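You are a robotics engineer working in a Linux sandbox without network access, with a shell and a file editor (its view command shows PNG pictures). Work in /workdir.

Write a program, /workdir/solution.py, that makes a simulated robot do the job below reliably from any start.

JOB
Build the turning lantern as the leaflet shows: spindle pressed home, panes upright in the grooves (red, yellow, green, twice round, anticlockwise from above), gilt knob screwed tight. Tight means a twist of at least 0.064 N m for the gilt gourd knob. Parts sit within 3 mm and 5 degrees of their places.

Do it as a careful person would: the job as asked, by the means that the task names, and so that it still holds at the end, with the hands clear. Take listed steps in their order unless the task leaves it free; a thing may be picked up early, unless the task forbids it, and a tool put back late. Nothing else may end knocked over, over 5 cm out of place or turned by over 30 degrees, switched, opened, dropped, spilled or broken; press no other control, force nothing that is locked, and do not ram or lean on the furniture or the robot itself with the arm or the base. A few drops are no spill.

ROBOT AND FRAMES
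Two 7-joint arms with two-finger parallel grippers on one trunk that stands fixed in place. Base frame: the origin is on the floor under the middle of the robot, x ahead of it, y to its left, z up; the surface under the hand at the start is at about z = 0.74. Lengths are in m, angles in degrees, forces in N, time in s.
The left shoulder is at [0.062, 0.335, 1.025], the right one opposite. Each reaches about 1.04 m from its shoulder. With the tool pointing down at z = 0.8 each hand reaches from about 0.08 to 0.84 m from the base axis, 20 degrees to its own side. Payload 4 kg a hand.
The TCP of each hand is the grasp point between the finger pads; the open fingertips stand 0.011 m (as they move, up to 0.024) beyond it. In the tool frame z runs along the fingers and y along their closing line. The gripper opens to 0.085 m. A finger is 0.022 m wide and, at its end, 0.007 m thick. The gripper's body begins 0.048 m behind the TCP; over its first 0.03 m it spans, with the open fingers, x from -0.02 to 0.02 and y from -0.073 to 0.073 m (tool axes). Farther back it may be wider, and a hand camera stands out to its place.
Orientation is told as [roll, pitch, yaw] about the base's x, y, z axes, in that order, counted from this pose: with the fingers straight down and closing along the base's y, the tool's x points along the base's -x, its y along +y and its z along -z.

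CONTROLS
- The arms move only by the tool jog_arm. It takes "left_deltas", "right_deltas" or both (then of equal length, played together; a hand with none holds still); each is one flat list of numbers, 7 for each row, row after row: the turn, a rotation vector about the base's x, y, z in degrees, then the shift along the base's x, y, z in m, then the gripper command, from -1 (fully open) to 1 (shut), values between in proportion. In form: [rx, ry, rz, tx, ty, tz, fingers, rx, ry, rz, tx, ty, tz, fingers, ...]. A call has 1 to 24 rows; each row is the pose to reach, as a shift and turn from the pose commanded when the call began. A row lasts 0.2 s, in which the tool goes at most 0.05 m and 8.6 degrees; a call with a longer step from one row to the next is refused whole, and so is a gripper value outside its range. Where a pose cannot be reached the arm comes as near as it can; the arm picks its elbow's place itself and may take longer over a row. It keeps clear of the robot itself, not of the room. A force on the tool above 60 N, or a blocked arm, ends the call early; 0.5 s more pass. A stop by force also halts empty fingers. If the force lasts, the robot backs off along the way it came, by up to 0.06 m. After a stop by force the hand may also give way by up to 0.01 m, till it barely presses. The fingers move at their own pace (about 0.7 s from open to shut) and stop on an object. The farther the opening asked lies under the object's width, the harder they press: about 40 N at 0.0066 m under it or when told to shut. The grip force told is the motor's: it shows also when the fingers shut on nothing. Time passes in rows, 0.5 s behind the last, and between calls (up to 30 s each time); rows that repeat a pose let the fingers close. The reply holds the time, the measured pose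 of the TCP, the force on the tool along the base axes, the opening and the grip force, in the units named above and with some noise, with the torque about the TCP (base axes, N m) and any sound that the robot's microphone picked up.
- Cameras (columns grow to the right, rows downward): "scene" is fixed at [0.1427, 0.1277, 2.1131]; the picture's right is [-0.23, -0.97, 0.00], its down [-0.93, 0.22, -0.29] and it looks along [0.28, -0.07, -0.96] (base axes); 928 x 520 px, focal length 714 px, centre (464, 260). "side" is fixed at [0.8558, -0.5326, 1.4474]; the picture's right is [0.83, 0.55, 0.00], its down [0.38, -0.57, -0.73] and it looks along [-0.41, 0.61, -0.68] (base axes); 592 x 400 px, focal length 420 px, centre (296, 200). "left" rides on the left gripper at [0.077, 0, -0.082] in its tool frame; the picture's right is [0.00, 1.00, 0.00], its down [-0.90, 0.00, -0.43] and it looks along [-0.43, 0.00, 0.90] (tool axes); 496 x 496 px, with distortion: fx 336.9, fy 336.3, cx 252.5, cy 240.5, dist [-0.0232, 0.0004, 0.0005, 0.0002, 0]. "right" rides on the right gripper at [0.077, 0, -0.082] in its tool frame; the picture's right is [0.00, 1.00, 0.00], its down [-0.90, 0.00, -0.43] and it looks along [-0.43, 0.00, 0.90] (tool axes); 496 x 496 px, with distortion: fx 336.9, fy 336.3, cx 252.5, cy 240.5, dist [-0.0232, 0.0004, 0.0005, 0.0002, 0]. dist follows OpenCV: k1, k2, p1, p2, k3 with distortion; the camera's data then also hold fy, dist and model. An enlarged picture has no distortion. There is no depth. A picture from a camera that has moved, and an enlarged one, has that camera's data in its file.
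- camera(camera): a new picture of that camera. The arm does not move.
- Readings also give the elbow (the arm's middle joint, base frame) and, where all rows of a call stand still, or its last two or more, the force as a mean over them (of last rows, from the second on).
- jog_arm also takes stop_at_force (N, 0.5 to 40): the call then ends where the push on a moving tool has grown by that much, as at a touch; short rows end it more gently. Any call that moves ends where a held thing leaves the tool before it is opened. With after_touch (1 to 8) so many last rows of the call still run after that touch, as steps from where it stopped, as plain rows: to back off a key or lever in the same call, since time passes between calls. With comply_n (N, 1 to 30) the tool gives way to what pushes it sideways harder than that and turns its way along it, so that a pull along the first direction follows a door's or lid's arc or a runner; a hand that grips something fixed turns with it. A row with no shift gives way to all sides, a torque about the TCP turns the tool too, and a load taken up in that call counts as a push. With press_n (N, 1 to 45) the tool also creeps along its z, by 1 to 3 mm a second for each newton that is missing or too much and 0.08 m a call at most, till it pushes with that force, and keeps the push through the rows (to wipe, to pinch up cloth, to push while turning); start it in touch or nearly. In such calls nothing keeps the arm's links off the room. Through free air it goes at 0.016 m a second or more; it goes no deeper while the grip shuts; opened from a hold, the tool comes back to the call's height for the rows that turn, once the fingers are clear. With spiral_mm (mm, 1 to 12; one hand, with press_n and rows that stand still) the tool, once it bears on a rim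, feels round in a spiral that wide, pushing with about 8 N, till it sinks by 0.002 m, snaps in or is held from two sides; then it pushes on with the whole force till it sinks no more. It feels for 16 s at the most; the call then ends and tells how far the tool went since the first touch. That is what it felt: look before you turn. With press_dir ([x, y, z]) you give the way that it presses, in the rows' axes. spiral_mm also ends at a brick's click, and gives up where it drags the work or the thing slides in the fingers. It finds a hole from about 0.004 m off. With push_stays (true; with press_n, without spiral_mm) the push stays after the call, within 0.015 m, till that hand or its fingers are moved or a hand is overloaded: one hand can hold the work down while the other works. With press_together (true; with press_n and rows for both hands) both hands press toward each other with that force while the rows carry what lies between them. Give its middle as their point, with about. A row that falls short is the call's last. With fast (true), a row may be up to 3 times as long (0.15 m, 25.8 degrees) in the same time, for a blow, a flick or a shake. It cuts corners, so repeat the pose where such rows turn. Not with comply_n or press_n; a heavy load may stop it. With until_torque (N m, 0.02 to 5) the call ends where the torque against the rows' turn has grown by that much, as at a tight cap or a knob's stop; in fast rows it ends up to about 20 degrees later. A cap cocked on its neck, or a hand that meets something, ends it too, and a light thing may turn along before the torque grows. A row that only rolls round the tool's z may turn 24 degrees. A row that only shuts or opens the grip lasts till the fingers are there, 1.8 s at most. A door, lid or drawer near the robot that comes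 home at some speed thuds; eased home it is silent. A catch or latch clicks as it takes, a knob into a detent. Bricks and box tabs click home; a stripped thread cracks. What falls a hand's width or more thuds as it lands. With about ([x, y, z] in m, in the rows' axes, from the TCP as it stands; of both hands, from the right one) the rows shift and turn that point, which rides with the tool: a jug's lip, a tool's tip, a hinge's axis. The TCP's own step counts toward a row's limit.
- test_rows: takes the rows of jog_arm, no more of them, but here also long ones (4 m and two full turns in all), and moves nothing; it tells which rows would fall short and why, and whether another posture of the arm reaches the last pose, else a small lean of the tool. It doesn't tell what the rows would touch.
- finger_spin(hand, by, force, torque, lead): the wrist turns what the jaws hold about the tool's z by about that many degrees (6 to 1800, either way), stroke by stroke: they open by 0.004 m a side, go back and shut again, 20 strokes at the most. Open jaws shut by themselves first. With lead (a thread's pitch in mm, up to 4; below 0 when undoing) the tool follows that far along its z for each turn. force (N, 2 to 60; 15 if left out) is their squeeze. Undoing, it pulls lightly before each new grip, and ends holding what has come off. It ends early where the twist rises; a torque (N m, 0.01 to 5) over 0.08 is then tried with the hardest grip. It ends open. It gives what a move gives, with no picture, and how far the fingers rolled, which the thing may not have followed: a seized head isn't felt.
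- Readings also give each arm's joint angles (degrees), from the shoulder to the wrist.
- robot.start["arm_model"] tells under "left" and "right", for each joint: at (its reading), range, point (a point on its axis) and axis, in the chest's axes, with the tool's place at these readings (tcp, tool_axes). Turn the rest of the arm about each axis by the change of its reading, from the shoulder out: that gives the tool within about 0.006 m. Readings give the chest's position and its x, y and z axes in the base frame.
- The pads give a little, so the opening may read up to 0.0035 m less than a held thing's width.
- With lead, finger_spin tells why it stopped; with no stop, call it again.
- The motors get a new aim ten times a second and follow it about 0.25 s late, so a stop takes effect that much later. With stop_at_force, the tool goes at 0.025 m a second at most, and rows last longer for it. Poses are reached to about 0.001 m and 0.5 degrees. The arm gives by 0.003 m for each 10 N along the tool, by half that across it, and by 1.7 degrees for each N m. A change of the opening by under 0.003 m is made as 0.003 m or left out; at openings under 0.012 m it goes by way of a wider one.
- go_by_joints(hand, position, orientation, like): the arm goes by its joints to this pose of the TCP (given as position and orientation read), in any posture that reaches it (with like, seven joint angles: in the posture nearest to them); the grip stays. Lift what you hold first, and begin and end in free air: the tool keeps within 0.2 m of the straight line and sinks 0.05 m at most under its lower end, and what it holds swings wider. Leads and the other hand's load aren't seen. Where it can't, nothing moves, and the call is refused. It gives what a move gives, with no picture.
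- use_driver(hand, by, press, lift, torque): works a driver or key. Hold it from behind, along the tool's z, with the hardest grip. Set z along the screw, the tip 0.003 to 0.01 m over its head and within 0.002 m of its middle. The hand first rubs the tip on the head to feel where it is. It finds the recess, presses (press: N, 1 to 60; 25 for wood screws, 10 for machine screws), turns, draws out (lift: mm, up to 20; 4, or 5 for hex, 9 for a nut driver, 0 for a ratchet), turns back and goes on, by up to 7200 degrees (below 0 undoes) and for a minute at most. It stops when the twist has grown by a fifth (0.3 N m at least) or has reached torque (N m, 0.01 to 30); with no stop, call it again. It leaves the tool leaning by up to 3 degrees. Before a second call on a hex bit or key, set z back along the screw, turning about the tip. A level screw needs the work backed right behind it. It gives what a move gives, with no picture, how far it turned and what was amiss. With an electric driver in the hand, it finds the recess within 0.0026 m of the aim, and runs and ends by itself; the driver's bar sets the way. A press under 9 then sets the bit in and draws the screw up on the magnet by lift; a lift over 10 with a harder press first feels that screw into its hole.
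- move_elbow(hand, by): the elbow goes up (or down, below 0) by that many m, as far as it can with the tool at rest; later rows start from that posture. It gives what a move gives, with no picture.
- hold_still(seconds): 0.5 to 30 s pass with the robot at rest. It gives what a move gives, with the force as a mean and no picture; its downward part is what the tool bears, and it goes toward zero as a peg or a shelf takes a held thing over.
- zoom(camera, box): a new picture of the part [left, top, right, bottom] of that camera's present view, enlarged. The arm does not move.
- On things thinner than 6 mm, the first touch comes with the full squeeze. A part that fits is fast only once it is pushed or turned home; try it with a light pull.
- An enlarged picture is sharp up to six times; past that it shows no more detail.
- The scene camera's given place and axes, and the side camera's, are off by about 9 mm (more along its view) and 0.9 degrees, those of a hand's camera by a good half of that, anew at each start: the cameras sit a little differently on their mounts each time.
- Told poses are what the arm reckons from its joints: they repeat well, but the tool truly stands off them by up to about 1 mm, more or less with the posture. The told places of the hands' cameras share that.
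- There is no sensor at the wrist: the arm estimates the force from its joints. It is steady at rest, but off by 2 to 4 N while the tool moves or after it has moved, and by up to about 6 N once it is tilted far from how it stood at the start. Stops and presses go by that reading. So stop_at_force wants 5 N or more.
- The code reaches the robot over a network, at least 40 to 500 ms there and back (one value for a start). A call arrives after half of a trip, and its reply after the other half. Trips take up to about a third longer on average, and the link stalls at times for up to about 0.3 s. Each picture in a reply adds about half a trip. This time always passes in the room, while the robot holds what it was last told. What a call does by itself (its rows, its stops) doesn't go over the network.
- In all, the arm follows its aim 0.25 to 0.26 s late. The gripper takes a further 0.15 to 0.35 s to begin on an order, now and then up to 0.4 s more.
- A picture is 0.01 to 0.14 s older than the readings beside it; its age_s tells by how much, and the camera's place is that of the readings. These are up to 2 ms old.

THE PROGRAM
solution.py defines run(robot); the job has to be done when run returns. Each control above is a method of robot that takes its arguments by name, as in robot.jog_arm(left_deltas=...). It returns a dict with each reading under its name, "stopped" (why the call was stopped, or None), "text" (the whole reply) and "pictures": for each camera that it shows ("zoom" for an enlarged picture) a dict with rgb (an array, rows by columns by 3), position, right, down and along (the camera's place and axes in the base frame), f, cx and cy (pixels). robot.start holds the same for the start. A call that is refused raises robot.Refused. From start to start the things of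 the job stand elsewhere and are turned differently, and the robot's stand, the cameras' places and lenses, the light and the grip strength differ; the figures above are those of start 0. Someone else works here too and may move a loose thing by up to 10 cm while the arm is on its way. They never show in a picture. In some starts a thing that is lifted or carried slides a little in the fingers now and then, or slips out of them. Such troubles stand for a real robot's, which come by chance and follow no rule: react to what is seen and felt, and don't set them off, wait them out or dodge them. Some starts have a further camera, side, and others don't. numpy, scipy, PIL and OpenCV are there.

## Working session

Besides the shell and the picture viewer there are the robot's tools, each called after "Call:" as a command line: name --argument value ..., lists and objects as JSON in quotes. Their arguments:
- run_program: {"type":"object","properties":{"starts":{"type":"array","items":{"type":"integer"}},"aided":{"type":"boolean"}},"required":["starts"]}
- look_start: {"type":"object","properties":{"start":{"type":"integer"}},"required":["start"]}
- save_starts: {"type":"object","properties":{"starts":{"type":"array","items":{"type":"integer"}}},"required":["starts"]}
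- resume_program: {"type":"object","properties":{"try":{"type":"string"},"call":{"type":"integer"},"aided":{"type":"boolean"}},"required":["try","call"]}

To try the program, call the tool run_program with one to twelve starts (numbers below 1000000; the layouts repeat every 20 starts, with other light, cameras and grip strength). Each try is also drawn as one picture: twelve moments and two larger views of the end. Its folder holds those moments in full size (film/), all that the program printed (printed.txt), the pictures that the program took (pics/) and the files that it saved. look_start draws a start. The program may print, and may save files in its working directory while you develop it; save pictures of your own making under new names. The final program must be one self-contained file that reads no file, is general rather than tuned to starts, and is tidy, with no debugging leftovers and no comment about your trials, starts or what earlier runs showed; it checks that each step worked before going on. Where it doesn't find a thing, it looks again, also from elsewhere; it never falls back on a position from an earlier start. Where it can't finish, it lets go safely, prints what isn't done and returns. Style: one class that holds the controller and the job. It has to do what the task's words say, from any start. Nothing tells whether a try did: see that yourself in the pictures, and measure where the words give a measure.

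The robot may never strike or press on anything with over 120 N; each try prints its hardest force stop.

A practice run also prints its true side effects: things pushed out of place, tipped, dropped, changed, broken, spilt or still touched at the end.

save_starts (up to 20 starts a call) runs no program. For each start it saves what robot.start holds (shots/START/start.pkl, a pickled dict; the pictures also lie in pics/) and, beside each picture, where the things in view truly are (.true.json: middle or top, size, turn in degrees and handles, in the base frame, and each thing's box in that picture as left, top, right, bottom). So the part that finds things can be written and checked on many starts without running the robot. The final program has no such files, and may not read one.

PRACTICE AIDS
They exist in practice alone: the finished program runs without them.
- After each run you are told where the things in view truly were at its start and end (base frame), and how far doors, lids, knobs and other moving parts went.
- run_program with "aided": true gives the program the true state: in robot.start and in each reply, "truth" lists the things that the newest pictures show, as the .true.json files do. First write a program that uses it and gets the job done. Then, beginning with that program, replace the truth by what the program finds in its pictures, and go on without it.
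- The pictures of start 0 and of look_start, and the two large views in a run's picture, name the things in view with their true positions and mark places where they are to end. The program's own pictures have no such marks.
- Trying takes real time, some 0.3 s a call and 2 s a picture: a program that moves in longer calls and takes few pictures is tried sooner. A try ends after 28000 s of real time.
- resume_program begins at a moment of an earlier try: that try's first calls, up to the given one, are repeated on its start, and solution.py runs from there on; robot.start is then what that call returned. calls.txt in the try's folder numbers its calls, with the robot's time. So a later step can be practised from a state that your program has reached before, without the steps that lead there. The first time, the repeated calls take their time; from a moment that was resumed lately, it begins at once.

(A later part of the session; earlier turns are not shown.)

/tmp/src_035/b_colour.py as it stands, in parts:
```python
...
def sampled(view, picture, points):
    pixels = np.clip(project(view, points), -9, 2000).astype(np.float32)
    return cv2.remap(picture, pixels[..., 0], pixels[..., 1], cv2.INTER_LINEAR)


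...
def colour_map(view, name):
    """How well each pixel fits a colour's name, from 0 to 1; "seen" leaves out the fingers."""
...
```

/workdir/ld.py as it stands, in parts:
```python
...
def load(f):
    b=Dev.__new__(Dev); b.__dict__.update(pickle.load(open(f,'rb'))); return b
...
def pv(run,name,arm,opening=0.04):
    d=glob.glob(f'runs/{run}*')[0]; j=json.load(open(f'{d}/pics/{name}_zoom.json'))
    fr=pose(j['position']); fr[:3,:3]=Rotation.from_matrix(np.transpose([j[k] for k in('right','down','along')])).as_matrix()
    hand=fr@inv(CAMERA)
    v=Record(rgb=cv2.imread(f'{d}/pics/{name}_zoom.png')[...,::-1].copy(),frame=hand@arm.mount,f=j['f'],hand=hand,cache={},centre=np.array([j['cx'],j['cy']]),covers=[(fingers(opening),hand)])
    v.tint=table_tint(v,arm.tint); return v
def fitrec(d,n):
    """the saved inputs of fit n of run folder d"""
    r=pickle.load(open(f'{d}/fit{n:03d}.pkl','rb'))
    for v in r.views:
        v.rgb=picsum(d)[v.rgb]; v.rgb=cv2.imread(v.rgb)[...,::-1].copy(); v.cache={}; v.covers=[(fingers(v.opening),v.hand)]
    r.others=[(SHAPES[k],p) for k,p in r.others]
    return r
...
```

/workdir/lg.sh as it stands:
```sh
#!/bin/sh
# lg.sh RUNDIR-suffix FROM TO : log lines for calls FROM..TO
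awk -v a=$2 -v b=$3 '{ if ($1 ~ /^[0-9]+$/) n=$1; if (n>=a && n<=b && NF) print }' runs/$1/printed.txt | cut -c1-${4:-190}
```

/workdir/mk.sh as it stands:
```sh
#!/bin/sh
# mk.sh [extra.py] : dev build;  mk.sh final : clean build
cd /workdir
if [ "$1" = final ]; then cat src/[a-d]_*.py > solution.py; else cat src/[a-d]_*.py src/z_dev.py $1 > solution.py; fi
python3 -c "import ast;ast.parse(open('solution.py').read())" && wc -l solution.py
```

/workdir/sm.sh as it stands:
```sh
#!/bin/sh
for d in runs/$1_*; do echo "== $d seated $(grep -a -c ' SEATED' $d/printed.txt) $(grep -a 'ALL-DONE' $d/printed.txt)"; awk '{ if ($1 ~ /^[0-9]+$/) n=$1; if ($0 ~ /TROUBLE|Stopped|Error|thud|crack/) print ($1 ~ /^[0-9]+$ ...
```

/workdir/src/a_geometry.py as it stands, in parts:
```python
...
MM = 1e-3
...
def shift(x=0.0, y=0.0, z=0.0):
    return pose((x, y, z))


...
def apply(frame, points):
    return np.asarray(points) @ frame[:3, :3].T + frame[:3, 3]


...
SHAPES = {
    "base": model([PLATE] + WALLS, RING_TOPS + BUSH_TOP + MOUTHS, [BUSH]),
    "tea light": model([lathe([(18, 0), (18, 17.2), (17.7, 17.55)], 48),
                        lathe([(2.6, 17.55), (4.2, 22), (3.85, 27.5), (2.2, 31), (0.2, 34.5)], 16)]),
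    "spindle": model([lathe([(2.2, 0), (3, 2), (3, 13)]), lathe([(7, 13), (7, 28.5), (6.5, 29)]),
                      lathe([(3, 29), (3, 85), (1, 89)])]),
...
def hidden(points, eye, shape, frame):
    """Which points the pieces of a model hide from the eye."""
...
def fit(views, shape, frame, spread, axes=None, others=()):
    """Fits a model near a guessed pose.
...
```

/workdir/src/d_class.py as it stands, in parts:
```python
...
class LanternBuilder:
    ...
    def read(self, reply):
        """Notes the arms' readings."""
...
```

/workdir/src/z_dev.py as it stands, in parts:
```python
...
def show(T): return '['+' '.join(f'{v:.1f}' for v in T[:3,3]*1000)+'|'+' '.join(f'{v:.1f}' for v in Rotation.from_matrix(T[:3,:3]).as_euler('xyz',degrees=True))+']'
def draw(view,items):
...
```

Call:
run_program --starts '[78,84]'

```text
start 78: the program ran to its end; ended at 748 s after 336 calls; force stops 0; side effects: lantern crown is still touched; picture: runs/043_start78/film.png
truly, at the start (base frame, m): lantern base middle [0.508, -0.088, 0.758], turned 151.0 degrees; battery tea light middle [0.292, -0.096, 0.757], turned 95.0 degrees; battery tea light middle [0.303, 0.003, 0.757], turned 66.0 degrees; battery tea light middle [0.373, 0.081, 0.757], turned -18.0 degrees; paper carp wheel middle [0.37, -0.311, 0.768], turned 88.0 degrees; grooved lantern post middle [0.533, 0.309, 0.818], turned -95.0 degrees; grooved lantern post middle [0.528, 0.255, 0.818], turned -95.0 degrees; grooved lantern post middle [0.523, 0.2, 0.818], turned -95.0 degrees; grooved lantern post middle [0.593, 0.304, 0.818], turned -95.0 degrees; grooved lantern post middle [0.588, 0.249, 0.818], turned -95.0 degrees; grooved lantern post middle [0.583, 0.194,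 0.818], turned -95.0 degrees; red lantern pane middle [0.491, -0.282, 0.798], turned -93.0 degrees; yellow lantern pane middle [0.486, -0.377, 0.798], turned -93.0 degrees; green lantern pane middle [0.546, -0.285, 0.798], turned -93.0 degrees; red lantern pane middle [0.541, -0.381, 0.798], turned -93.0 degrees; yellow lantern pane middle [0.601, -0.288, 0.798], turned -93.0 degrees
truly, at the end (base frame, m): lantern base middle [0.501, -0.081, 0.758], turned 152.0 degrees; battery tea light middle [0.486, -0.056, 0.772], turned 66.0 degrees; battery tea light middle [0.532, -0.081, 0.772], turned 38.0 degrees; battery tea light middle [0.488, -0.107, 0.772], turned -1.0 degrees; paper carp wheel middle [0.501, -0.081, 0.829], turned 90.0 degrees; grooved lantern post middle [0.504, -0.154, 0.828], turned -88.0 degrees; grooved lantern post middle [0.437, -0.046, 0.828], turned 151.0 degrees; grooved lantern post middle [0.439, -0.119, 0.828], turned -148.0 degrees; grooved lantern post middle [0.563, -0.043, 0.828], turned 32.0 degrees; grooved lantern post middle [0.566, -0.116, 0.828], turned -28.0 degrees; grooved lantern post middle [0.499, -0.008, 0.828], turned 92.0 degrees; red lantern pane middle [0.471, -0.138, 0.83], turned -28.0 degrees; yellow lantern pane middle [0.536, -0.137, 0.83], turned 32.0 degrees; green lantern pane middle [0.437, -0.082, 0.83], turned -89.0 degrees; red lantern pane middle [0.532, -0.024, 0.83], turned -29.0 degrees; yellow lantern pane middle [0.468, -0.026, 0.83], turned -148.0 degrees

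start 84: the program ran to its end; ended at 745 s after 336 calls; force stops 0; side effects: lantern pane2 is still touched; picture: runs/043_start84/film.png
truly, at the start (base frame, m): lantern base middle [0.504, 0.05, 0.758], turned 124.0 degrees; battery tea light middle [0.273, -0.008, 0.757], turned -91.0 degrees; battery tea light middle [0.33, 0.108, 0.757], turned -104.0 degrees; battery tea light middle [0.328, 0.023, 0.757], turned 101.0 degrees; paper carp wheel middle [0.375, -0.148, 0.768], turned -90.0 degrees; grooved lantern post middle [0.562, 0.401, 0.818], turned -104.0 degrees; grooved lantern post middle [0.549, 0.347, 0.818], turned -104.0 degrees; grooved lantern post middle [0.536, 0.294, 0.818], turned -104.0 degrees; grooved lantern post middle [0.621, 0.386, 0.818], turned -104.0 degrees; grooved lantern post middle [0.607, 0.333, 0.818], turned -104.0 degrees; grooved lantern post middle [0.594, 0.279, 0.818], turned -104.0 degrees; red lantern pane middle [0.473, -0.192, 0.798], turned -76.0 degrees; yellow lantern pane middle [0.496, -0.285, 0.798], turned -76.0 degrees; green lantern pane middle [0.526, -0.179, 0.798], turned -76.0 degrees; red lantern pane middle [0.55, -0.272, 0.798], turned -76.0 degrees; yellow lantern pane middle [0.58, -0.166, 0.798], turned -76.0 degrees
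truly, at the end (base frame, m): lantern base middle [0.504, 0.05, 0.758], turned 124.0 degrees; battery tea light middle [0.532, 0.037, 0.772], turned -105.0 degrees; battery tea light middle [0.502, 0.081, 0.772], turned -56.0 degrees; battery tea light middle [0.48, 0.034, 0.772], turned 106.0 degrees; paper carp wheel middle [0.504, 0.051, 0.829], turned -101.0 degrees; grooved lantern post middle [0.545, -0.01, 0.828], turned -56.0 degrees; grooved lantern post middle [0.432, 0.045, 0.828], turned -176.0 degrees; grooved lantern post middle [0.473, -0.015, 0.828], turned -116.0 degrees; grooved lantern post middle [0.536, 0.116, 0.828], turned 65.0 degrees; grooved lantern post middle [0.463, 0.111, 0.828], turned 125.0 degrees; grooved lantern post middle [0.577, 0.056, 0.828], turned 4.0 degrees; red lantern pane middle [0.562, 0.022, 0.83], turned 64.0 degrees; yellow lantern pane middle [0.45, 0.014, 0.83], turned -56.0 degrees; green lantern pane middle [0.509, -0.014, 0.963], turned -176.0 degrees; red lantern pane middle [0.549, -0.272, 0.798], turned -76.0 degrees; yellow lantern pane middle [0.58, -0.166, 0.798], turned -76.0 degrees
```

```bash
cd /workdir; ./sm.sh 043; ls runs/042_start78/pics | grep -c png; sed -n '225,323p' runs/042_start78/calls.txt | awk '{printf "%s:%s ", $1, substr($4,1,3)}'; echo; ls runs/042_start78/pics | tail -8; echo; sed -n '150,308p' runs/042_start84/calls.txt | awk '{printf "%s:%s@%d ", $1, substr($4,1,3),$2}'; echo; cat mont.py
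```

```text
== runs/043_start78 seated 17     super().assemble(); s.log('ALL-DONE')
336:     if s.n>s.limit: raise KeyError('dev limit')
336: KeyError: 'dev limit'
== runs/043_start84 seated 13     super().assemble(); s.log('ALL-DONE')
 166  355.1      {'heard': 'thud'}
 166  355.1 TROUBLE the post slipped out of the fingers @ lose < follow < go < travel < bring_over < insert < install < install
 192  430.2 TROUBLE the post slipped out of the fingers @ lose < follow < move < hand_over < rescue < fetch < install < install
 193  432.0      {'heard': 'thud'}
336:     if s.n>s.limit: raise KeyError('dev limit')
336: KeyError: 'dev limit'
93
225:jog 226:jog 227:jog 228:jog 229:jog 230:jog 231:zoo 232:zoo 233:zoo 234:jog 235:jog 236:jog 237:jog 238:jog 239:zoo 240:jog 241:zoo 242:jog 243:jog 244:jog 245:jog 246:jog 247:jog 248:jog 249:zoo 250:zoo 251:zoo 252:jog 253:jog 254:jog 255:jog 256:jog 257:zoo 258:jog 259:jog 260:zoo 261:jog 262:jog 263:jog 264:jog 265:jog 266:jog 267:zoo 268:zoo 269:zoo 270:jog 271:jog 272:zoo 273:zoo 274:zoo 275:jog 276:jog 277:jog 278:jog 279:jog 280:zoo 281:jog 282:zoo 283:jog 284:jog 285:jog 286:jog 287:jog 288:jog 289:zoo 290:jog 291:zoo 292:jog 293:jog 294:jog 295:jog 296:jog 297:jog 298:jog 299:zoo 300:zoo 301:zoo 302:jog 303:jog 304:jog 305:jog 306:jog 307:zoo 308:jog 309:jog 310:zoo 311:jog 312:jog 313:jog 314:jog 315:jog 316:jog 317:jog 318:jog 319:jog 320:jog 321:jog 322:jog 323:jog 
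342_zoom.json
342_zoom.png
343_zoom.json
343_zoom.png
350_zoom.json
350_zoom.png
353_zoom.json
353_zoom.png

150:jog@324 151:jog@329 152:jog@333 153:zoo@333 154:zoo@334 155:jog@335 156:jog@339 157:jog@341 158:jog@342 159:zoo@342 160:jog@346 161:zoo@346 162:jog@348 163:jog@351 164:jog@353 165:jog@354 166:jog@357 167:jog@358 168:jog@360 169:zoo@360 170:jog@364 171:zoo@364 172:jog@367 173:zoo@367 174:jog@371 175:zoo@372 176:jog@375 177:zoo@375 178:zoo@378 179:jog@400 180:jog@402 181:zoo@402 182:jog@404 183:jog@405 184:jog@407 185:jog@409 186:jog@417 187:jog@422 188:jog@425 189:zoo@425 190:jog@428 191:zoo@428 192:jog@431 193:jog@432 194:jog@433 195:jog@438 196:jog@441 197:jog@445 198:zoo@445 199:jog@451 200:jog@452 201:zoo@452 202:jog@456 203:zoo@456 204:jog@460 205:zoo@460 206:jog@464 207:zoo@464 208:zoo@466 209:jog@487 210:jog@491 211:jog@496 212:jog@499 213:zoo@499 214:jog@501 215:jog@502 216:jog@505 217:jog@506 218:jog@514 219:jog@518 220:jog@522 221:zoo@522 222:jog@524 223:zoo@525 224:jog@528 225:jog@530 226:jog@532 227:jog@534 228:jog@537 229:jog@542 230:jog@545 231:zoo@545 232:zoo@546 233:jog@548 234:jog@549 235:jog@552 236:zoo@553 237:zoo@553 238:jog@555 239:jog@557 240:jog@558 241:jog@560 242:jog@563 243:zoo@563 244:zoo@564 245:jog@566 246:jog@568 247:jog@569 248:jog@571 249:jog@574 250:zoo@574 251:zoo@575 252:jog@577 253:jog@578 254:jog@581 255:zoo@581 256:zoo@582 257:jog@584 258:jog@586 259:jog@587 260:jog@589 261:jog@592 262:zoo@592 263:zoo@593 264:jog@595 265:jog@597 266:jog@598 267:jog@600 268:jog@603 269:zoo@603 270:zoo@604 271:jog@606 272:jog@607 273:jog@610 274:zoo@610 275:zoo@611 276:jog@613 277:jog@615 278:jog@616 279:jog@618 280:jog@621 281:zoo@621 282:zoo@622 283:jog@624 284:jog@626 285:jog@627 286:jog@629 287:jog@632 288:zoo@632 289:zoo@633 290:jog@635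 291:jog@637 292:jog@638 293:jog@640 294:jog@643 295:zoo@643 296:zoo@644 297:jog@646 298:jog@647 299:jog@650 300:zoo@651 301:zoo@651 302:jog@657 303:jog@658 304:jog@663 305:jog@665 306:jog@666 307:jog@667 308:jog@671 
import sys, cv2, numpy as np
def mont(files, cols, out, scale=1.0):
    ims=[cv2.imread(f) if isinstance(f,str) else f for f in files]
    ims=[cv2.resize(i,None,fx=scale,fy=scale,interpolation=cv2.INTER_AREA if scale<1 else cv2.INTER_CUBIC) for i in ims]
    h=max(i.shape[0] for i in ims); w=max(i.shape[1] for i in ims)
    rows=(len(ims)+cols-1)//cols
    M=np.zeros((rows*h,cols*w,3),np.uint8)
    for k,i in enumerate(ims):
        M[k//cols*h:k//cols*h+i.shape[0],k%cols*w:k%cols*w+i.shape[1]]=i
    cv2.imwrite(out,M)
if __name__=='__main__':
    mont(sys.argv[4:],int(sys.argv[2]),sys.argv[1],float(sys.argv[3]))
```

```bash
cd /workdir; ./mk.sh >/dev/null; cat > t_pc.py <<'E'
import sys
exec(open('ld.py').read())
rows=[]
for pat in sys.argv[1:]:
  for d in sorted(glob.glob(f'runs/{pat}*')):
    out=[]
    for f in sorted(glob.glob(d+'/fit*.pkl')):
        r=pickle.load(open(f,'rb'))
        if r.kind!='pane' or r.held or tuple(r.spread)!=(4,4,0,3,0.3,2): continue
        r=fitrec(d,int(f[-7:-4])); view=r.views[0]; frame=r.result.pose
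        rim = [(x, 0, 108) for x in range(-30, 31, 2)] + [(x, 0, z) for x in (-32, 32) for z in range(30, 107, 2)]
        points = apply(frame, np.array(rim) * MM)
        points = points[~hidden(points, view.frame[:3, 3], SHAPES["pane"], frame)]
        votes = [sampled(view, colour_map(view, name), points[None]).mean() for name in ("red", "warm", "green")]
        out.append('%s:%s'%(f[-7:-4],'/'.join('%02d'%min(99,100*v) for v in votes)))
    print(d[5:],*out)
E
python3 t_pc.py 043 041 035
```

```text
043_start78 085:99/00/00 092:00/99/00 099:00/00/99 106:98/54/00 113:00/99/00 120:00/00/99
043_start84 147:99/03/00 159:00/99/00 166:00/00/99
041_start64 084:99/00/00 091:00/99/00 098:00/00/99 105:99/00/00 112:00/99/00 119:00/00/99
041_start68 090:99/00/00 097:00/99/00 104:00/00/99 111:99/52/00 126:00/99/00 133:00/00/99
041_start71 103:99/00/00 110:00/99/00 117:00/00/99 124:99/00/00 131:00/99/00 138:00/00/99
041_start72 090:99/00/00 097:00/99/00 104:00/00/99 111:99/00/00 118:00/99/00 125:00/00/99
035_start51 100:99/00/00 107:00/99/00 114:00/00/99 121:98/53/00 128:00/99/00 135:00/30/69
035_start53 098:99/00/00 105:00/99/00 112:00/00/99 119:99/00/00 126:00/99/00 133:00/00/99
035_start54 115:99/00/00 122:00/99/00 129:00/00/99 136:99/54/00 143:00/99/00 150:00/00/99
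035_start55 087:99/00/00 094:00/99/00 101:00/00/99 108:99/55/00 115:00/99/00 122:00/00/99
035_start56 094:00/00/99 097:99/00/00 104:00/99/00 111:00/00/99 118:99/00/00 125:00/99/00 132:00/00/99
035_start57 085:99/00/00 092:00/99/00 099:00/00/99 106:99/52/00 113:00/99/00 120:00/00/99
035_start58 089:99/00/00 096:00/99/00 103:00/00/99 110:98/55/00 117:00/99/00 124:00/00/99
035_start59 092:99/00/00 099:00/99/00 106:00/00/99 113:99/00/00 120:00/99/00 127:00/00/99
035_start60 093:99/01/00 100:00/99/00 107:00/00/99 114:99/00/00 121:00/99/00 128:00/00/99
035_start61 101:99/00/00 104:99/03/00 111:00/99/00 118:00/00/99 125:99/00/00 132:00/99/00 139:00/00/99
035_start62 091:99/00/00 098:00/99/00 105:00/00/99 112:99/00/00 119:00/99/00 126:00/00/99
035_start63 085:99/00/00 092:00/99/00 099:00/00/99 106:99/00/00 113:00/99/00 120:00/00/99
```

```bash
cd /workdir; ls runs/042_start78/pics/*.png | sed 's/.*\///; s/_zoom.png//' | tail -45 | tr '\n' ' '; cat runs/042_start78/pics/353_zoom.json | head -c 600; echo; python3 - <<'E'
import json,glob
for f in sorted(glob.glob('runs/042_start78/pics/*zoom.json'))[-45:]:
    j=json.load(open(f)); print(f[-13:-10],[round(x,3) for x in j['position']],round(j['f']),end=' | ')
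E
```

```text
181 187 189 197 198 204 206 215 216 221 225 232 233 239 241 250 251 256 259 262 269 270 271 278 280 288 289 290 297 300 308 309 310 313 314 315 321 323 331 333 341 342 343 350 353 {"position": [0.5987, -0.3616, 0.9694], "right": [-0.9985, 0.0547, 0.0001], "down": [0.0494, 0.8998, 0.4334], "along": [0.0236, 0.4327, -0.9012], "f": 730.7, "cx": 234.8, "cy": 226.1, "age_s": 0.05}
181 [0.4, -0.112, 1.0] 1981 | 187 [0.401, -0.115, 1.008] 839 | 189 [0.61, 0.302, 1.009] 939 | 197 [0.58, -0.153, 0.999] 401 | 198 [0.58, -0.153, 0.999] 1981 | 204 [0.58, -0.152, 1.01] 852 | 206 [0.66, 0.188, 1.009] 939 | 215 [0.423, -0.01, 0.999] 402 | 216 [0.423, -0.01, 0.999] 1981 | 221 [0.423, -0.007, 1.009] 852 | 225 [0.665, 0.242, 1.008] 934 | 232 [0.604, -0.05, 1.0] 403 | 233 [0.604, -0.05, 1.0] 1981 | 239 [0.602, -0.047, 1.009] 843 | 241 [0.67, 0.296, 1.009] 934 | 250 [0.524, 0.023, 1.0] 402 | 251 [0.524, 0.023, 1.0] 1981 | 256 [0.521, 0.023, 1.007] 830 | 259 [0.54, -0.442, 1.092] 541 | 262 [0.49, -0.359, 0.97] 728 | 269 [0.536, -0.174, 1.097] 404 | 270 [0.536, -0.174, 1.097] 960 | 271 [0.536, -0.174, 1.097] 579 | 278 [0.537, -0.176, 1.008] 731 | 280 [0.481, -0.454, 0.969] 728 | 288 [0.534, 0.015, 1.097] 405 | 289 [0.534, 0.015, 1.097] 966 | 290 [0.534, 0.015, 1.097] 579 | 297 [0.534, 0.013, 1.008] 734 | 300 [0.544, -0.361, 0.97] 731 | 308 [0.567, -0.156, 1.097] 405 | 309 [0.567, -0.156, 1.097] 966 | 310 [0.567, -0.156, 1.097] 579 | 313 [0.567, -0.155, 1.109] 439 | 314 [0.567, -0.155, 1.109] 1007 | 315 [0.567, -0.155, 1.109] 639 | 321 [0.566, -0.155, 1.022] 787 | 323 [0.539, -0.457, 0.969] 728 | 331 [0.545, -0.439, 1.09] 559 | 333 [0.539, -0.458, 0.969] 728 | 341 [0.601, -0.096, 1.097] 407 | 342 [0.601, -0.096, 1.097] 972 | 343 [0.601, -0.096, 1.097] 579 | 350 [0.603, -0.096, 1.01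] 741 | 353 [0.599, -0.362, 0.969] 731 | 
```

```bash
cd /workdir; python3 mont.py /tmp/m.png 3 1 runs/042_start78/pics/323_zoom.png runs/042_start78/pics/333_zoom.png runs/042_start78/pics/331_zoom.png runs/043_start78/fit106a.jpg runs/043_start78/fit085a.jpg runs/035_start51/fit135a.jpg
```

```text
(no output)
```

View /tmp/m.png

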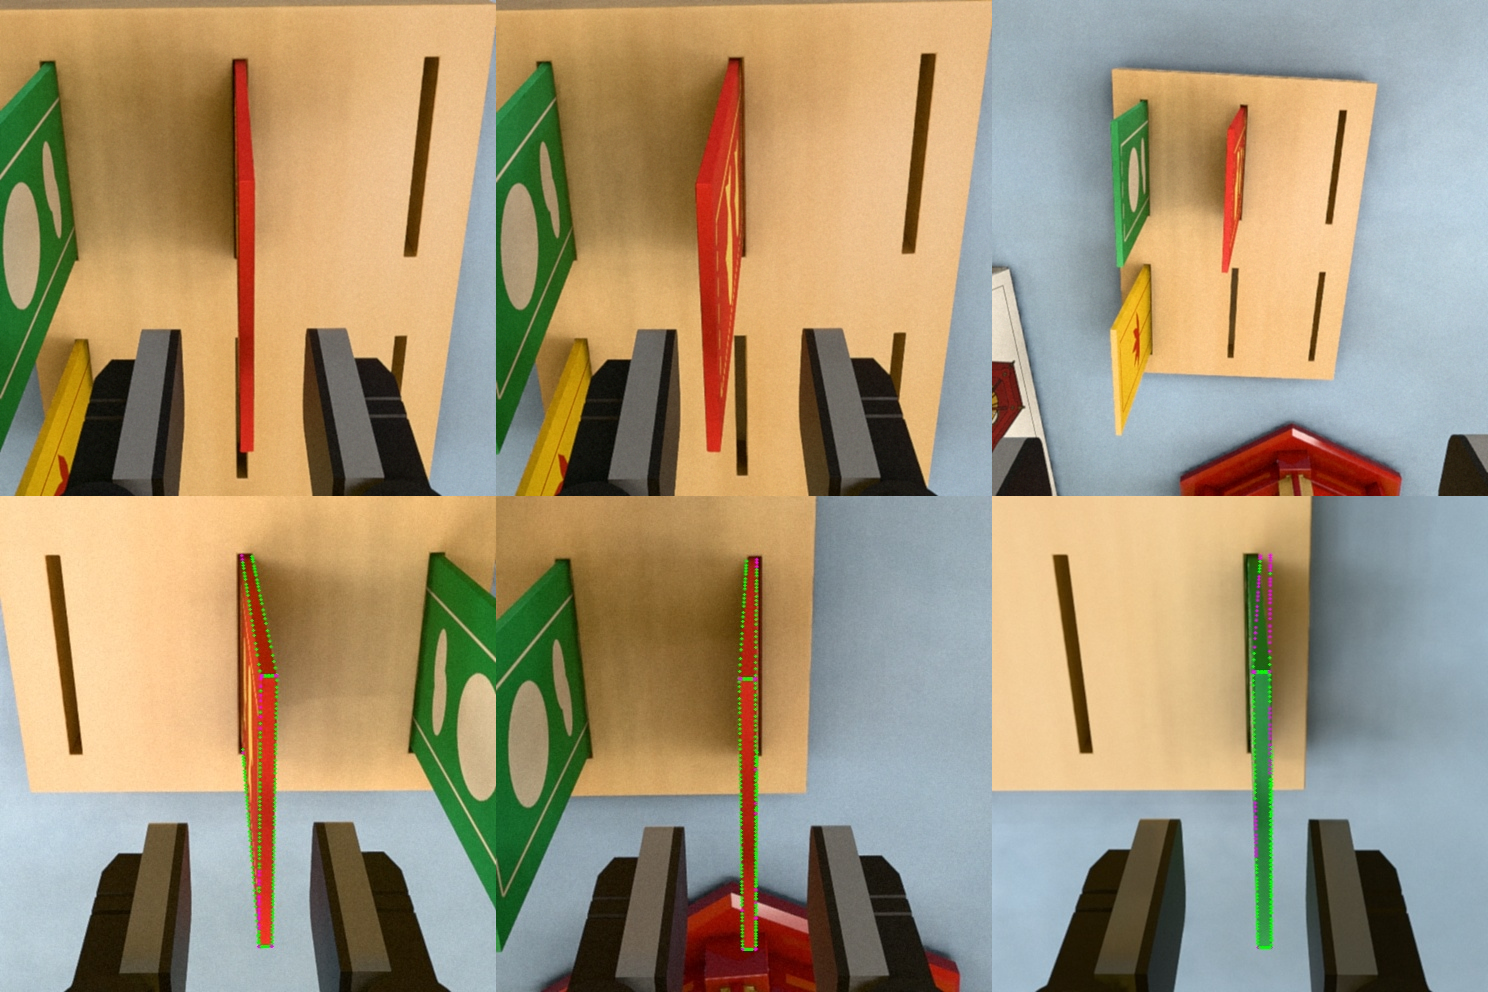

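```bash
cd /workdir; cat > t_pc2.py <<'E'
import sys
exec(open('ld.py').read())
r=fitrec('runs/043_start78',106); st=sorted(glob.glob('runs/043_start78/state*.pkl'))
b=load(st[-3]); arm=b.arms[1]
def votes(view,frame,top):
    rim = [(x, 0, 108) for x in range(-30, 31, 2)] + ([] if top else [(x, 0, z) for x in (-32, 32) for z in range(30, 107, 2)])
    points = apply(frame, np.array(rim) * MM)
    points = points[~hidden(points, view.frame[:3, 3], SHAPES["pane"], frame)]
    return np.array([sampled(view, colour_map(view, name), points[None]).mean() for name in ("red", "warm", "green")])
for name in ('323','333'):
    v=pv('042_start78',name,arm,0.022)
    for g in (r.guess, r.guess@shift(0,.002,0), r.guess@shift(0,-.002,0)):
        f=fit([v],SHAPES['pane'],g,(4,4,0,3,.3,2),None,r.others)
        print(name,show(f.pose),round(f.support,2),votes(v,f.pose,0),votes(v,f.pose,1),v.tint,arm.tint)
E
python3 t_pc2.py; python3 - <<'E'
import json,glob
for f in sorted(glob.glob('/workdir/runs/042_start84/pics/*zoom.json'))[40:]:
    j=json.load(open(f)); print(f[-13:-10],[round(x,2) for x in j['position']],round(j['f']),end=' | ')
E
```

```text
323 [542.0 -380.5 744.0|0.1 0.0 87.2] 0.79 [1.    0.006 0.   ] [1.    0.014 0.   ] [-0.16  -0.101  5.182] [-0.15  -0.105  5.113]
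323 [542.0 -380.5 744.0|0.1 0.0 87.2] 0.79 [1.    0.006 0.   ] [1.    0.014 0.   ] [-0.16  -0.101  5.182] [-0.15  -0.105  5.113]
323 [542.0 -380.5 744.0|0.1 0.0 87.2] 0.79 [1.    0.006 0.   ] [1.    0.014 0.   ] [-0.16  -0.101  5.182] [-0.15  -0.105  5.113]
333 [541.4 -378.7 744.0|1.0 0.0 86.8] 0.47 [0.484 0.816 0.   ] [0.17  0.824 0.   ] [-0.16  -0.101  5.177] [-0.15  -0.105  5.113]
333 [541.3 -378.7 744.0|1.0 0.0 86.8] 0.48 [0.479 0.815 0.   ] [0.174 0.821 0.   ] [-0.16  -0.101  5.177] [-0.15  -0.105  5.113]
333 [541.4 -375.6 744.0|1.1 0.0 86.8] 0.5 [0.413 0.84  0.   ] [0.168 0.836 0.   ] [-0.16  -0.101  5.177] [-0.15  -0.105  5.113]
166 [0.44, -0.03, 1.0] 425 | 167 [0.44, -0.03, 1.0] 1983 | 173 [0.44, -0.03, 1.01] 889 | 175 [0.64, 0.38, 1.01] 990 | 183 [0.61, 0.03, 1.0] 423 | 184 [0.61, 0.03, 1.0] 1983 | 190 [0.61, 0.03, 1.01] 903 | 192 [0.67, 0.26, 1.01] 990 | 201 [0.63, 0.43, 1.09] 545 | 203 [0.56, 0.31, 1.07] 327 | 205 [0.66, 0.27, 1.07] 327 | 207 [0.62, 0.09, 1.07] 327 | 209 [0.46, 0.11, 1.07] 327 | 210 [0.46, 0.11, 1.07] 1026 | 215 [0.62, 0.23, 0.87] 380 | 224 [0.45, 0.2, 0.98] 387 | 226 [0.37, 0.1, 1.07] 794 | 234 [0.63, 0.25, 1.09] 594 | 237 [0.35, 0.32, 1.07] 327 | 239 [0.52, 0.24, 1.07] 327 | 241 [0.44, 0.08, 1.07] 327 | 243 [0.29, 0.11, 1.07] 327 | 244 [0.29, 0.11, 1.07] 1139 | 250 [0.4, 0.27, 0.88] 361 | 259 [0.37, -0.3, 0.89] 392 | 261 [0.48, -0.05, 0.97] 893 | 270 [0.53, 0.15, 1.0] 430 | 271 [0.53, 0.15, 1.0] 1981 | 275 [0.53, 0.15, 1.0] 429 | 276 [0.53, 0.15, 1.0] 1981 | 282 [0.53, 0.15, 1.0] 424 | 283 [0.53, 0.15, 1.0] 1979 | 290 [0.53, 0.15, 1.0] 429 | 291 [0.53, 0.15, 1.0] 1981 | 295 [0.53, 0.15, 1.0] 428 | 296 [0.53, 0.15, 1.0] 1981 | 302 [0.53, 0.15, 1.0] 423 | 303 [0.53, 0.15, 1.0] 1979 | 309 [0.53, 0.16, 1.0] 422 | 310 [0.53, 0.16, 1.0] 1979 | 315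 [0.53, 0.15, 1.0] 426 | 316 [0.53, 0.15, 1.0] 1979 | 322 [0.53, 0.16, 1.0] 423 | 323 [0.53, 0.16, 1.0] 1979 | 329 [0.53, 0.16, 1.0] 420 | 330 [0.53, 0.16, 1.0] 1979 | 337 [0.53, 0.16, 1.0] 416 | 338 [0.53, 0.16, 1.0] 1979 | 342 [0.53, 0.16, 1.0] 416 | 343 [0.53, 0.16, 1.0] 1979 | 
```

```bash
cd /workdir; ./lg.sh runs/043_start84 160 236 175 | grep -v -E 'fit#.*post .*step.*sup 0\.[0-3]' | grep -v '^bead' | cut -c1-175 | head -110
```

```text
awk: fatal: cannot open file `runs/runs/043_start84/printed.txt' for reading: No such file or directory
```

```bash
cd /workdir; cat >> t_pc2.py <<'E'
print()
ims=[]
for sp in [(4,4,0,3,.3,2),(4,4,0,5,.3,2),(4,2,0,5,.3,2),(4,4,2,5,1,3),(6,4,4,6,3,4)]:
    f=fit([v],SHAPES['pane'],r.guess,sp,None,r.others); print(sp,show(f.pose),(f.step*(1e3,1e3,1e3,1,1,1)).round(1),round(f.support,2),votes(v,f.pose,0)); ims.append(draw(v,[(SHAPES['pane'],f.pose,r.others)])[:,120:330])
cv2.imwrite('/tmp/m.png',cv2.resize(np.hstack(ims),None,fx=1.5,fy=1.5))
E
python3 t_pc2.py | tail -5; ./lg.sh 043_start84 160 236 175 | grep -v -E 'fit#.*post .*step.*sup 0\.[0-3]' | grep -v '^bead' | cut -c1-175 | head -110
```

```text
(4, 4, 0, 3, 0.3, 2) [541.4 -378.7 744.0|1.0 0.0 86.8] [ 2.1 -1.5  0.   1.   0.   0.1] 0.47 [0.484 0.816 0.   ]
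(4, 4, 0, 5, 0.3, 2) [541.4 -375.6 744.0|1.1 0.0 86.9] [ 5.1 -1.4  0.   1.1  0.   0.2] 0.5 [0.408 0.842 0.   ]
(4, 2, 0, 5, 0.3, 2) [541.4 -375.6 744.0|1.1 0.0 86.9] [ 5.1 -1.3  0.   1.1  0.   0.2] 0.5 [0.402 0.845 0.   ]
(4, 4, 2, 5, 1, 3) [541.5 -374.7 744.9|1.1 0.5 86.9] [ 6.1 -1.3  0.9  1.1  0.5  0.2] 0.54 [0.386 0.841 0.   ]
(6, 4, 4, 6, 3, 4) [541.4 -375.1 743.6|1.1 1.9 87.0] [ 5.7 -1.3 -0.4  1.1  1.9  0.3] 0.55 [0.361 0.856 0.   ]
 160  344.1   jog l 13  [594.1 279.3 926.4|-0.2 0.1 166.3] w30.4 g0 F [0.0, 0.7, 0.1] j3 -32 j7 -8 
 161  344.1   fit#67 post [593.3 276.9 746.0|0.1 -0.1 -104.0] step [0.3, -0.1, 0.0, 0.1, -0.1, -0.0] sup 0.86 t0.4
 162  345.9   jog l 2  [594.5 279.1 920.7|-0.3 0.1 165.8] w30.4 g0 F [-0.1, -1.1, 1.1] j3 -32 j7 -7 
 163  348.7   jog l 11 {'stop_at_force': 9} [593.8 278.9 872.3|0.3 0.0 165.8] w30.4 g0 F [2.6, 0.5, -0.3] j3 -30 j7 -8 
 164  350.9   jog l 2  [593.7 278.9 872.3|0.3 0.0 166.3] w14.9 g25 F [1.2, -0.3, 1.2] j3 -30 j7 -9 
 165  352.6   jog l 5  [593.3 278.9 896.3|0.3 0.0 166.3] w14.9 g25 F [1.3, 0.5, -0.4] j3 -31 j7 -8 
 166  355.1   jog l 20  [586.0 180.4 947.9|0.1 -0.3 -146.6] w7.1 g0 F [0.0, 0.3, -0.4] j3 -20 j7 -58 STOP  row 10 (left hand): the held thing left the tool;
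 166  355.1      {'heard': 'thud'}
 166  355.1 TROUBLE the post slipped out of the fingers @ lose < follow < go < travel < bring_over < insert < install < install
 167  356.1   jog l 2  [586.2 181.0 993.3|0.2 -0.2 -146.6] w7.1 g0 F [-0.4, 0.5, -0.5] j3 -20 j7 -57 
 167  356.1 INSTALL post
 168  358.2   jog l 7  [592.1 363.4 1010.1|-0.2 -0.3 -119.5] w85.3 g0 F [0.0, 0.8, 0.6] j3 -13 j7 -62 
 169  358.2   fit#68 post rack [577.8 337.9 740.0|0.0 0.0 -14.0] step [0.3, 0.4, 0.0, 0.0, 0.0, -0.1] sup 0.78 t0.4
 169  358.2   fit#69 post rack [577.8 337.9 740.0|0.0 0.0 -14.0] step [-0.4, -4.9, 0.0, 0.0, 0.0, -0.0] sup 0.78 t0.3
 170  362.1   jog l 8  [574.9 226.7 989.7|0.1 0.1 -76.8] w85.3 g0 F [2.0, 1.4, 0.1] j3 -3 j7 -116 
 172  365.7   jog l 12  [582.8 250.6 990.0|-0.0 0.2 -148.0] w85.3 g0 F [1.6, -0.4, -1.2] j3 -20 j7 -49 
 174  369.9   jog l 15  [556.7 181.4 989.9|0.2 -0.2 121.6] w85.3 g0 F [1.4, 0.3, -0.4] j3 -42 j7 23 
 176  373.6   jog l 12  [499.1 187.5 990.1|-0.4 -0.1 46.6] w85.3 g0 F [2.4, 0.9, 1.0] j3 -65 j7 85 
share 1.28
 178  373.6 COVER [523.9 221.3 751.2|91.0 -77.1 102.8]
 178  373.6   fit#71 post [454.9 204.6 746.2|87.9 -76.4 105.6] step [-4.2, -1.0, 1.5, -0.3, 0.6, -0.7] sup 0.62 t0.7
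 178  373.6   fit#72 post [455.2 202.3 749.9|-90.6 -65.7 -76.1] step [-0.7, 3.0, 1.2, -0.5, 0.2, 7.3] sup 0.68 t0.6
 178  373.6   fit#73 post [454.8 204.3 745.8|-89.9 -45.2 -76.9] step [-3.0, 4.5, 1.3, -0.2, 0.7, -2.3] sup 0.75 t0.6
 178  373.6   fit#74 post [454.8 204.3 745.8|-90.2 -40.5 -76.5] step [-0.6, 5.5, 1.4, -0.1, 0.5, -27.6] sup 0.75 t0.7
 178  373.6   fit#75 post [454.8 201.8 750.6|-89.1 35.7 -76.3] step [3.0, -1.3, 0.7, 1.1, 0.1, 18.6] sup 0.57 t0.7
 178  373.6   fit#76 post [455.0 204.4 745.1|-90.3 75.0 -77.0] step [5.0, 3.7, 1.5, 0.6, 0.1, 27.9] sup 0.82 t0.9
 178  373.6   fit#77 post [454.9 204.4 745.1|-90.0 75.1 -76.7] step [6.1, 0.7, 1.5, 0.6, -0.1, -2.0] sup 0.82 t0.7
 178  373.6   fit#78 post [455.0 204.4 745.4|-91.2 76.0 -77.8] step [5.7, -2.4, 1.5, 0.5, 0.0, -31.0] sup 0.80 t0.8
 178  373.6   fit#79 post [454.7 205.5 744.5|89.6 48.1 103.0] step [4.7, -4.3, 1.5, -0.0, -0.7, -5.2] sup 0.61 t0.8
 178  373.6   fit#80 post [454.9 203.4 742.8|89.3 -8.3 103.3] step [0.0, -7.8, 1.2, -0.9, -0.7, 21.2] sup 0.60 t0.7
 178  373.6   fit#81 post [454.9 205.3 744.3|90.0 -19.0 103.2] step [-2.0, -6.7, 1.6, -0.4, -0.5, 1.9] sup 0.69 t0.7
 178  373.6   fit#82 post [454.1 207.6 748.4|88.9 -45.9 104.3] step [0.7, -3.4, 1.4, -0.9, 0.5, -1.2] sup 0.68 t0.7
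 178  373.6   fit#83 post [601.0 238.8 745.0|89.9 74.9 -76.8] step [6.1, -0.6, -6.5, 0.6, 0.1, 2.2] sup 0.74 t0.6
 178  373.6   fit#84 post [601.0 238.6 745.8|91.5 75.0 -75.5] step [4.8, -3.4, -6.5, 0.9, 0.2, -27.9] sup 0.71 t0.6
 178  373.6   fit#85 post [597.1 234.1 744.1|90.1 36.4 -76.7] step [6.3, -5.6, -1.6, 0.5, -0.4, -19.3] sup 0.57 t0.5
 178  373.6   fit#86 post [599.5 238.9 743.8|87.8 -40.7 -74.9] step [-0.3, -5.4, -5.1, -1.3, 0.5, 27.8] sup 0.64 t0.5
 178  373.6   fit#87 post [600.6 239.0 745.0|88.8 -43.4 -75.7] step [-2.9, -4.3, -6.2, -0.7, 0.2, 0.5] sup 0.66 t0.5
 178  373.6   fit#88 post [601.2 236.6 749.1|89.0 -64.9 -76.0] step [-0.7, -3.1, -6.1, -0.7, -0.1, -8.0] sup 0.63 t0.5
 178  373.6   fit#89 post [599.9 241.4 753.1|-91.1 -53.0 104.0] step [1.6, 2.0, -6.1, -1.0, -0.5, 24.1] sup 0.61 t0.5
 178  373.6   fit#90 post [599.9 242.7 748.0|-88.6 -52.1 102.4] step [0.5, 3.6, -6.4, 0.2, 0.7, -5.0] sup 0.67 t0.5
 178  373.6   fit#91 post [586.7 239.1 750.1|-90.9 -43.8 103.8] step [2.4, 2.8, 7.3, -1.1, 0.1, -26.7] sup 0.64 t0.5
 178  373.6   fit#92 post [600.6 237.2 744.0|-90.3 -6.7 103.2] step [-0.3, 7.9, -5.8, -0.5, 0.7, -19.6] sup 0.56 t0.5
 178  373.6   fit#93 post [600.3 240.5 743.0|-88.2 46.4 104.8] step [5.1, 4.4, -6.3, 0.9, -0.5, 3.5] sup 0.57 t0.6
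 178  373.6   fit#94 post [600.8 239.2 745.5|91.0 77.6 -75.5] step [5.5, 2.3, -6.4, 0.3, 0.5, 29.5] sup 0.69 t0.6
 178  373.6 FALLEN True post None [525.5 221.0 745.1|-90.3 75.0 -77.0]
 178  373.6 RESCUE 2.37 left w22.1  [-19.4 -4.8 50.0|165.0 90.0 0.0] lean 0
 178  373.6 RESCUE 2.37 left w22.1  [-19.4 -4.8 50.0|165.0 90.0 0.0] lean 0
 179  398.6   jog l 22  [504.2 216.4 951.3|0.1 0.3 -166.8] w35.3 g0 F [2.0, 0.3, -1.0] j3 -27 j7 -39 
 180  400.5   jog l 6  [503.4 216.0 791.8|0.3 -0.4 -166.8] w35.3 g0 F [1.3, -1.6, 0.1] j3 -21 j7 -46 
 181  400.5   fit#95 post [455.0 204.2 745.3|-90.7 75.5 -77.4] step [0.0, -0.2, 0.0, -0.1, 0.1, 0.5] sup 0.82 t0.4
 182  402.2   jog l 2  [504.0 216.3 787.2|-0.6 -0.2 -166.2] w35.3 g0 F [1.1, 0.3, 1.5] j3 -20 j7 -47 
 183  404.1   jog l 6 {'stop_at_force': 9} [503.9 215.5 765.3|-0.6 -0.1 -166.7] w35.3 g0 F [1.5, 1.6, 1.0] j3 -19 j7 -48 
 184  405.7   jog l 2  [503.7 215.8 765.5|-0.3 0.3 -166.7] w19.5 g19 F [0.8, -0.6, 0.4] j3 -18 j7 -48 
 185  407.4   jog l 5  [503.7 216.0 789.5|-0.3 0.3 -166.7] w19.5 g20 F [0.1, 1.3, 1.1] j3 -20 j7 -47 
 186  416.3   jog l 22  [346.7 215.8 862.5|60.8 51.1 126.3] w19.5 g20 F [4.2, -0.4, -1.9] [-56, 87, -71, 102, 14, 70, 69] 
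 187  421.7   jog r 22  [441.8 -76.1 1069.8|-23.0 13.8 -114.1] w30.1 g0 F [0.2, 1.6, -1.4] [-10, 32, -48, 75, -3, 84, 36] 
 188  424.7   jog r 12  [433.4 70.9 1056.5|11.0 37.8 -36.1] w30.1 g0 F [-1.4, 0.1, -0.8] [-2, 50, -68, 67, 8, 76, 89] 
 189  424.7   fit#96 post HELD [49.3 1.4 -16.8|-107.4 64.7 75.2] step [-0.3, 0.2, -3.3, 9.3, -7.2, 1.6] sup 0.57 t0.4
 190  427.3   jog r 6  [375.8 124.8 943.6|11.0 42.7 -46.2] w30.1 g0 F [0.7, 0.6, -1.6] [-2, 54, -64, 91, 7, 44, 82] 
 192  430.2   jog r 10 {'stop_at_force': 9} [368.4 139.6 925.7|11.2 42.5 -46.5] w30.1 g0 F [0.8, 0.0, -1.8] [1, 55, -62, 92, 8, 40, 82] STOP  row 8 (right hand): the force on 
 192  430.2 TROUBLE the post slipped out of the fingers @ lose < follow < move < hand_over < rescue < fetch < install < install
 193  432.0   jog l 2  [367.1 254.8 873.5|60.8 50.6 126.5] w7.7 g0 F [2.0, -0.5, -1.7] [-58, 86, -72, 96, 13, 78, 70] STOP  row 2 (left hand): the held thing left the tool; 
 193  432.0      {'heard': 'thud'}
 194  433.1   jog r 2  [381.9 111.2 958.2|11.2 42.5 -46.5] w30.1 g0 F [-0.2, 0.6, -1.4] [-4, 52, -65, 91, 6, 46, 83] 
 194  433.1 INSTALL post
 195  438.3   jog r 22  [439.4 -263.4 1063.2|-6.1 -10.0 148.9] w85.3 g0 F [-0.8, 2.4, -0.7] [-13, 15, -19, 88, -6, 82, -36] 
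 196  440.9   jog r 10  [460.4 -400.3 1099.3|0.1 0.2 90.1] w85.3 g0 F [-0.1, 2.1, -1.1] j3 -4 j7 -80 
 197  444.2   jog l 13  [593.7 312.4 1010.4|0.0 -0.2 120.5] w85.3 g0 F [-0.4, -0.1, -1.1] j3 -56 j7 33 
 198  444.2   fit#98 post rack [577.3 338.1 740.0|0.0 0.0 -14.0] step [-0.6, 0.0, 0.0, 0.0, 0.0, -0.0] sup 0.77 t0.4
 198  444.2   fit#99 post rack [577.3 338.1 740.0|0.0 0.0 -14.1] step [0.9, -1.6, 0.0, 0.0, 0.0, -0.1] sup 0.77 t0.3
 199  450.9   jog l 22  [311.2 278.4 989.7|-0.1 0.5 -82.5] w85.3 g0 F [1.3, -0.8, -0.5] j3 -34 j7 -106 
 200  451.7   jog l 1  [311.2 278.7 989.6|0.0 -0.2 -82.6] w85.3 g0 F [2.2, -0.6, 0.3] j3 -34 j7 -105 
 202  455.4   jog l 12  [421.1 246.0 990.5|0.1 0.0 -154.3] w85.3 g0 F [0.1, -0.5, 1.8] j3 -44 j7 -52 
 204  459.4   jog l 14  [398.3 186.1 989.7|-0.1 -0.2 116.5] w85.3 g0 F [0.4, -0.7, 0.8] j3 -68 j7 13 
 206  463.2   jog l 13  [338.4 194.6 990.4|-0.2 0.2 41.0] w85.3 g0 F [-0.1, 0.0, 1.2] j3 -97 j7 67 
share 1.31
 208  463.2 COVER [375.9 232.1 749.7|89.4 -88.9 -1.1]
 208  463.2   fit#101 post [377.6 302.8 749.2|-110.7 -89.7 -160.9] step [-0.7, 0.2, 1.8, 0.1, -0.1, 1.4] sup 0.86 t0.6
 208  463.2   fit#102 post [377.6 302.8 749.3|-103.6 -89.4 -167.9] step [-0.4, 0.5, 1.8, 0.1, -0.2, -28.4] sup 0.85 t0.5
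 208  463.2   fit#103 post [371.2 303.1 745.6|-89.3 -42.8 177.8] step [4.1, 6.5, 1.7, 0.4, 0.3, -11.8] sup 0.59 t0.5
 208  463.2   fit#104 post [373.8 303.2 742.5|-89.9 15.8 178.4] step [4.0, 7.1, 1.5, 0.1, -0.1, 16.9] sup 0.56 t0.5
 208  463.2   fit#105 post [374.6 304.9 739.7|-90.5 15.6 178.4] step [7.9, 7.8, -0.2, -0.6, -0.0, -13.3] sup 0.61 t0.5
 208  463.2   fit#106 post [379.6 303.2 743.7|-91.7 43.0 177.0] step [5.8, 5.2, 1.3, -0.7, 1.1, -15.9] sup 0.52 t0.7
 208  463.2   fit#107 post [378.9 303.4 743.7|-93.1 72.2 175.7] step [7.2, 1.5, 1.2, -0.5, 0.9, -16.7] sup 0.49 t0.5
 208  463.2   fit#108 post [377.4 302.7 746.9|90.0 48.0 -1.6] step [2.2, -1.7, 1.9, -0.1, 0.0, 13.0] sup 0.57 t0.5
 208  463.2   fit#109 post [379.8 303.8 740.4|91.1 17.5 -1.0] step [7.4, -8.0, 0.7, 0.8, 0.7, 13.6] sup 0.56 t0.6
 208  463.2   fit#110 post [383.6 302.2 741.1|86.7 -1.7 -1.6] step [5.7, -4.3, 2.1, -3.3, 0.0, 2.7] sup 0.49 t0.5
 208  463.2   fit#111 post [375.9 302.8 747.8|93.9 -54.3 -4.2] step [-3.5, -3.5, 1.8, 2.1, -1.1, 25.4] sup 0.57 t0.5
 208  463.2   fit#112 post [377.6 302.7 749.3|-132.7 -89.7 -138.9] step [-0.7, -0.1, 1.9, 0.2, -0.2, 31.3] sup 0.85 t0.5
 208  463.2   fit#113 post [375.4 153.3 741.7|89.9 74.9 178.3] step [7.9, -1.9, -6.3, -0.1, -0.0, 14.1] sup 0.48 t0.6
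 208  463.2   fit#114 post [375.9 154.2 738.2|87.2 41.5 177.1] step [6.8, -5.9, -5.5, -1.8, -1.2, 17.4] sup 0.51 t0.7
 208  463.2   fit#115 post [369.1 155.8 744.6|93.5 15.6 178.4] step [7.6, -6.4, -4.1, 3.4, 0.5, 13.3] sup 0.57 t0.6
 208  463.2   fit#116 post [369.6 153.4 742.4|89.1 15.4 178.4] step [4.2, -6.4, -6.4, -0.9, 0.2, -16.4] sup 0.55 t0.6
 208  463.2   fit#117 post [367.4 154.1 746.6|89.8 -37.0 178.7] step [4.0, -5.9, -5.7, 0.0, 0.3, 5.9] sup 0.54 t0.6
 208  463.2   fit#118 post [373.4 152.7 749.0|87.8 -89.2 -179.4] step [-0.5, -0.5, -6.9, 0.1, 0.1, 28.2] sup 0.71 t0.5
 208  463.2   fit#119 post [373.4 153.0 749.1|98.4 -89.5 170.0] step [-0.7, -0.2, -6.7, 0.1, -0.1, -1.5] sup 0.73 t0.5
 208  463.2   fit#120 post [373.4 152.8 749.1|91.9 -89.8 176.6] step [-0.7, 0.1, -6.8, 0.1, -0.0, -31.3] sup 0.71 t0.5
 208  463.2   fit#121 post [381.7 153.3 746.9|-89.9 -12.8 -1.6] step [5.7, 6.2, -6.1, 0.2, -0.1, 16.1] sup 0.57 t0.6
 208  463.2   fit#122 post [380.9 165.9 749.1|-91.6 -9.4 -1.8] step [7.4, 2.5, 6.4, -1.6, 0.3, -10.5] sup 0.49 t0.6
 208  463.2   fit#123 post [375.6 154.9 739.3|-90.5 17.9 -2.0] step [7.6, 8.3, -4.7, -0.4, 0.3, -13.1] sup 0.53 t0.7
 208  463.2   fit#124 post [369.9 159.5 747.8|-90.5 48.3 -2.1] step [0.2, 4.5, -0.3, -0.1, 0.3, -12.8] sup 0.48 t0.6
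 208  463.2 FALLEN True post None [375.6 230.4 749.1|-110.7 -89.7 -160.9]
 208  463.2 RESCUE 2.23 right w22.9  [19.1 0.0 58.2|0.0 -70.0 180.0] lean 20
 208  463.2 RESCUE 2.23 right w22.9  [19.1 0.0 58.2|0.0 -70.0 180.0] lean 20
 209  486.6   jog l 22  [425.1 340.3 1068.1|0.4 -0.2 -156.3] w85.3 g0 F [0.1, -0.5, -0.4] j3 -54 j7 -33 
 210  489.4   jog l 11  [460.1 399.4 1099.9|-0.2 0.0 -89.9] w85.3 g0 F [-0.6, 1.5, 0.6] j3 -37 j7 -89 
 211  494.6   jog r 22  [381.9 174.0 1099.7|-4.7 17.3 -107.0] w36.0 g0 F [0.1, 0.5, -1.5] [30, 35, -46, 60, 18, 77, 6] 
 212  497.6   jog r 12  [375.3 225.7 818.8|0.1 20.4 -91.7] w36.0 g0 F [-0.7, 1.6, -1.2] [35, 53, -38, 83, 32, 36, 9] 
 213  497.6   fit#125 post [378.3 302.8 750.1|-112.1 -89.8 -159.7] step [0.9, -0.4, -0.0, -0.3, 0.0, -0.1] sup 0.93 t0.3
 214  499.2   jog r 2  [375.5 228.5 814.2|0.6 20.2 -91.5] w36.0 g0 F [-0.7, 1.6, -0.9] [36, 54, -37, 82, 33, 36, 9] 
```

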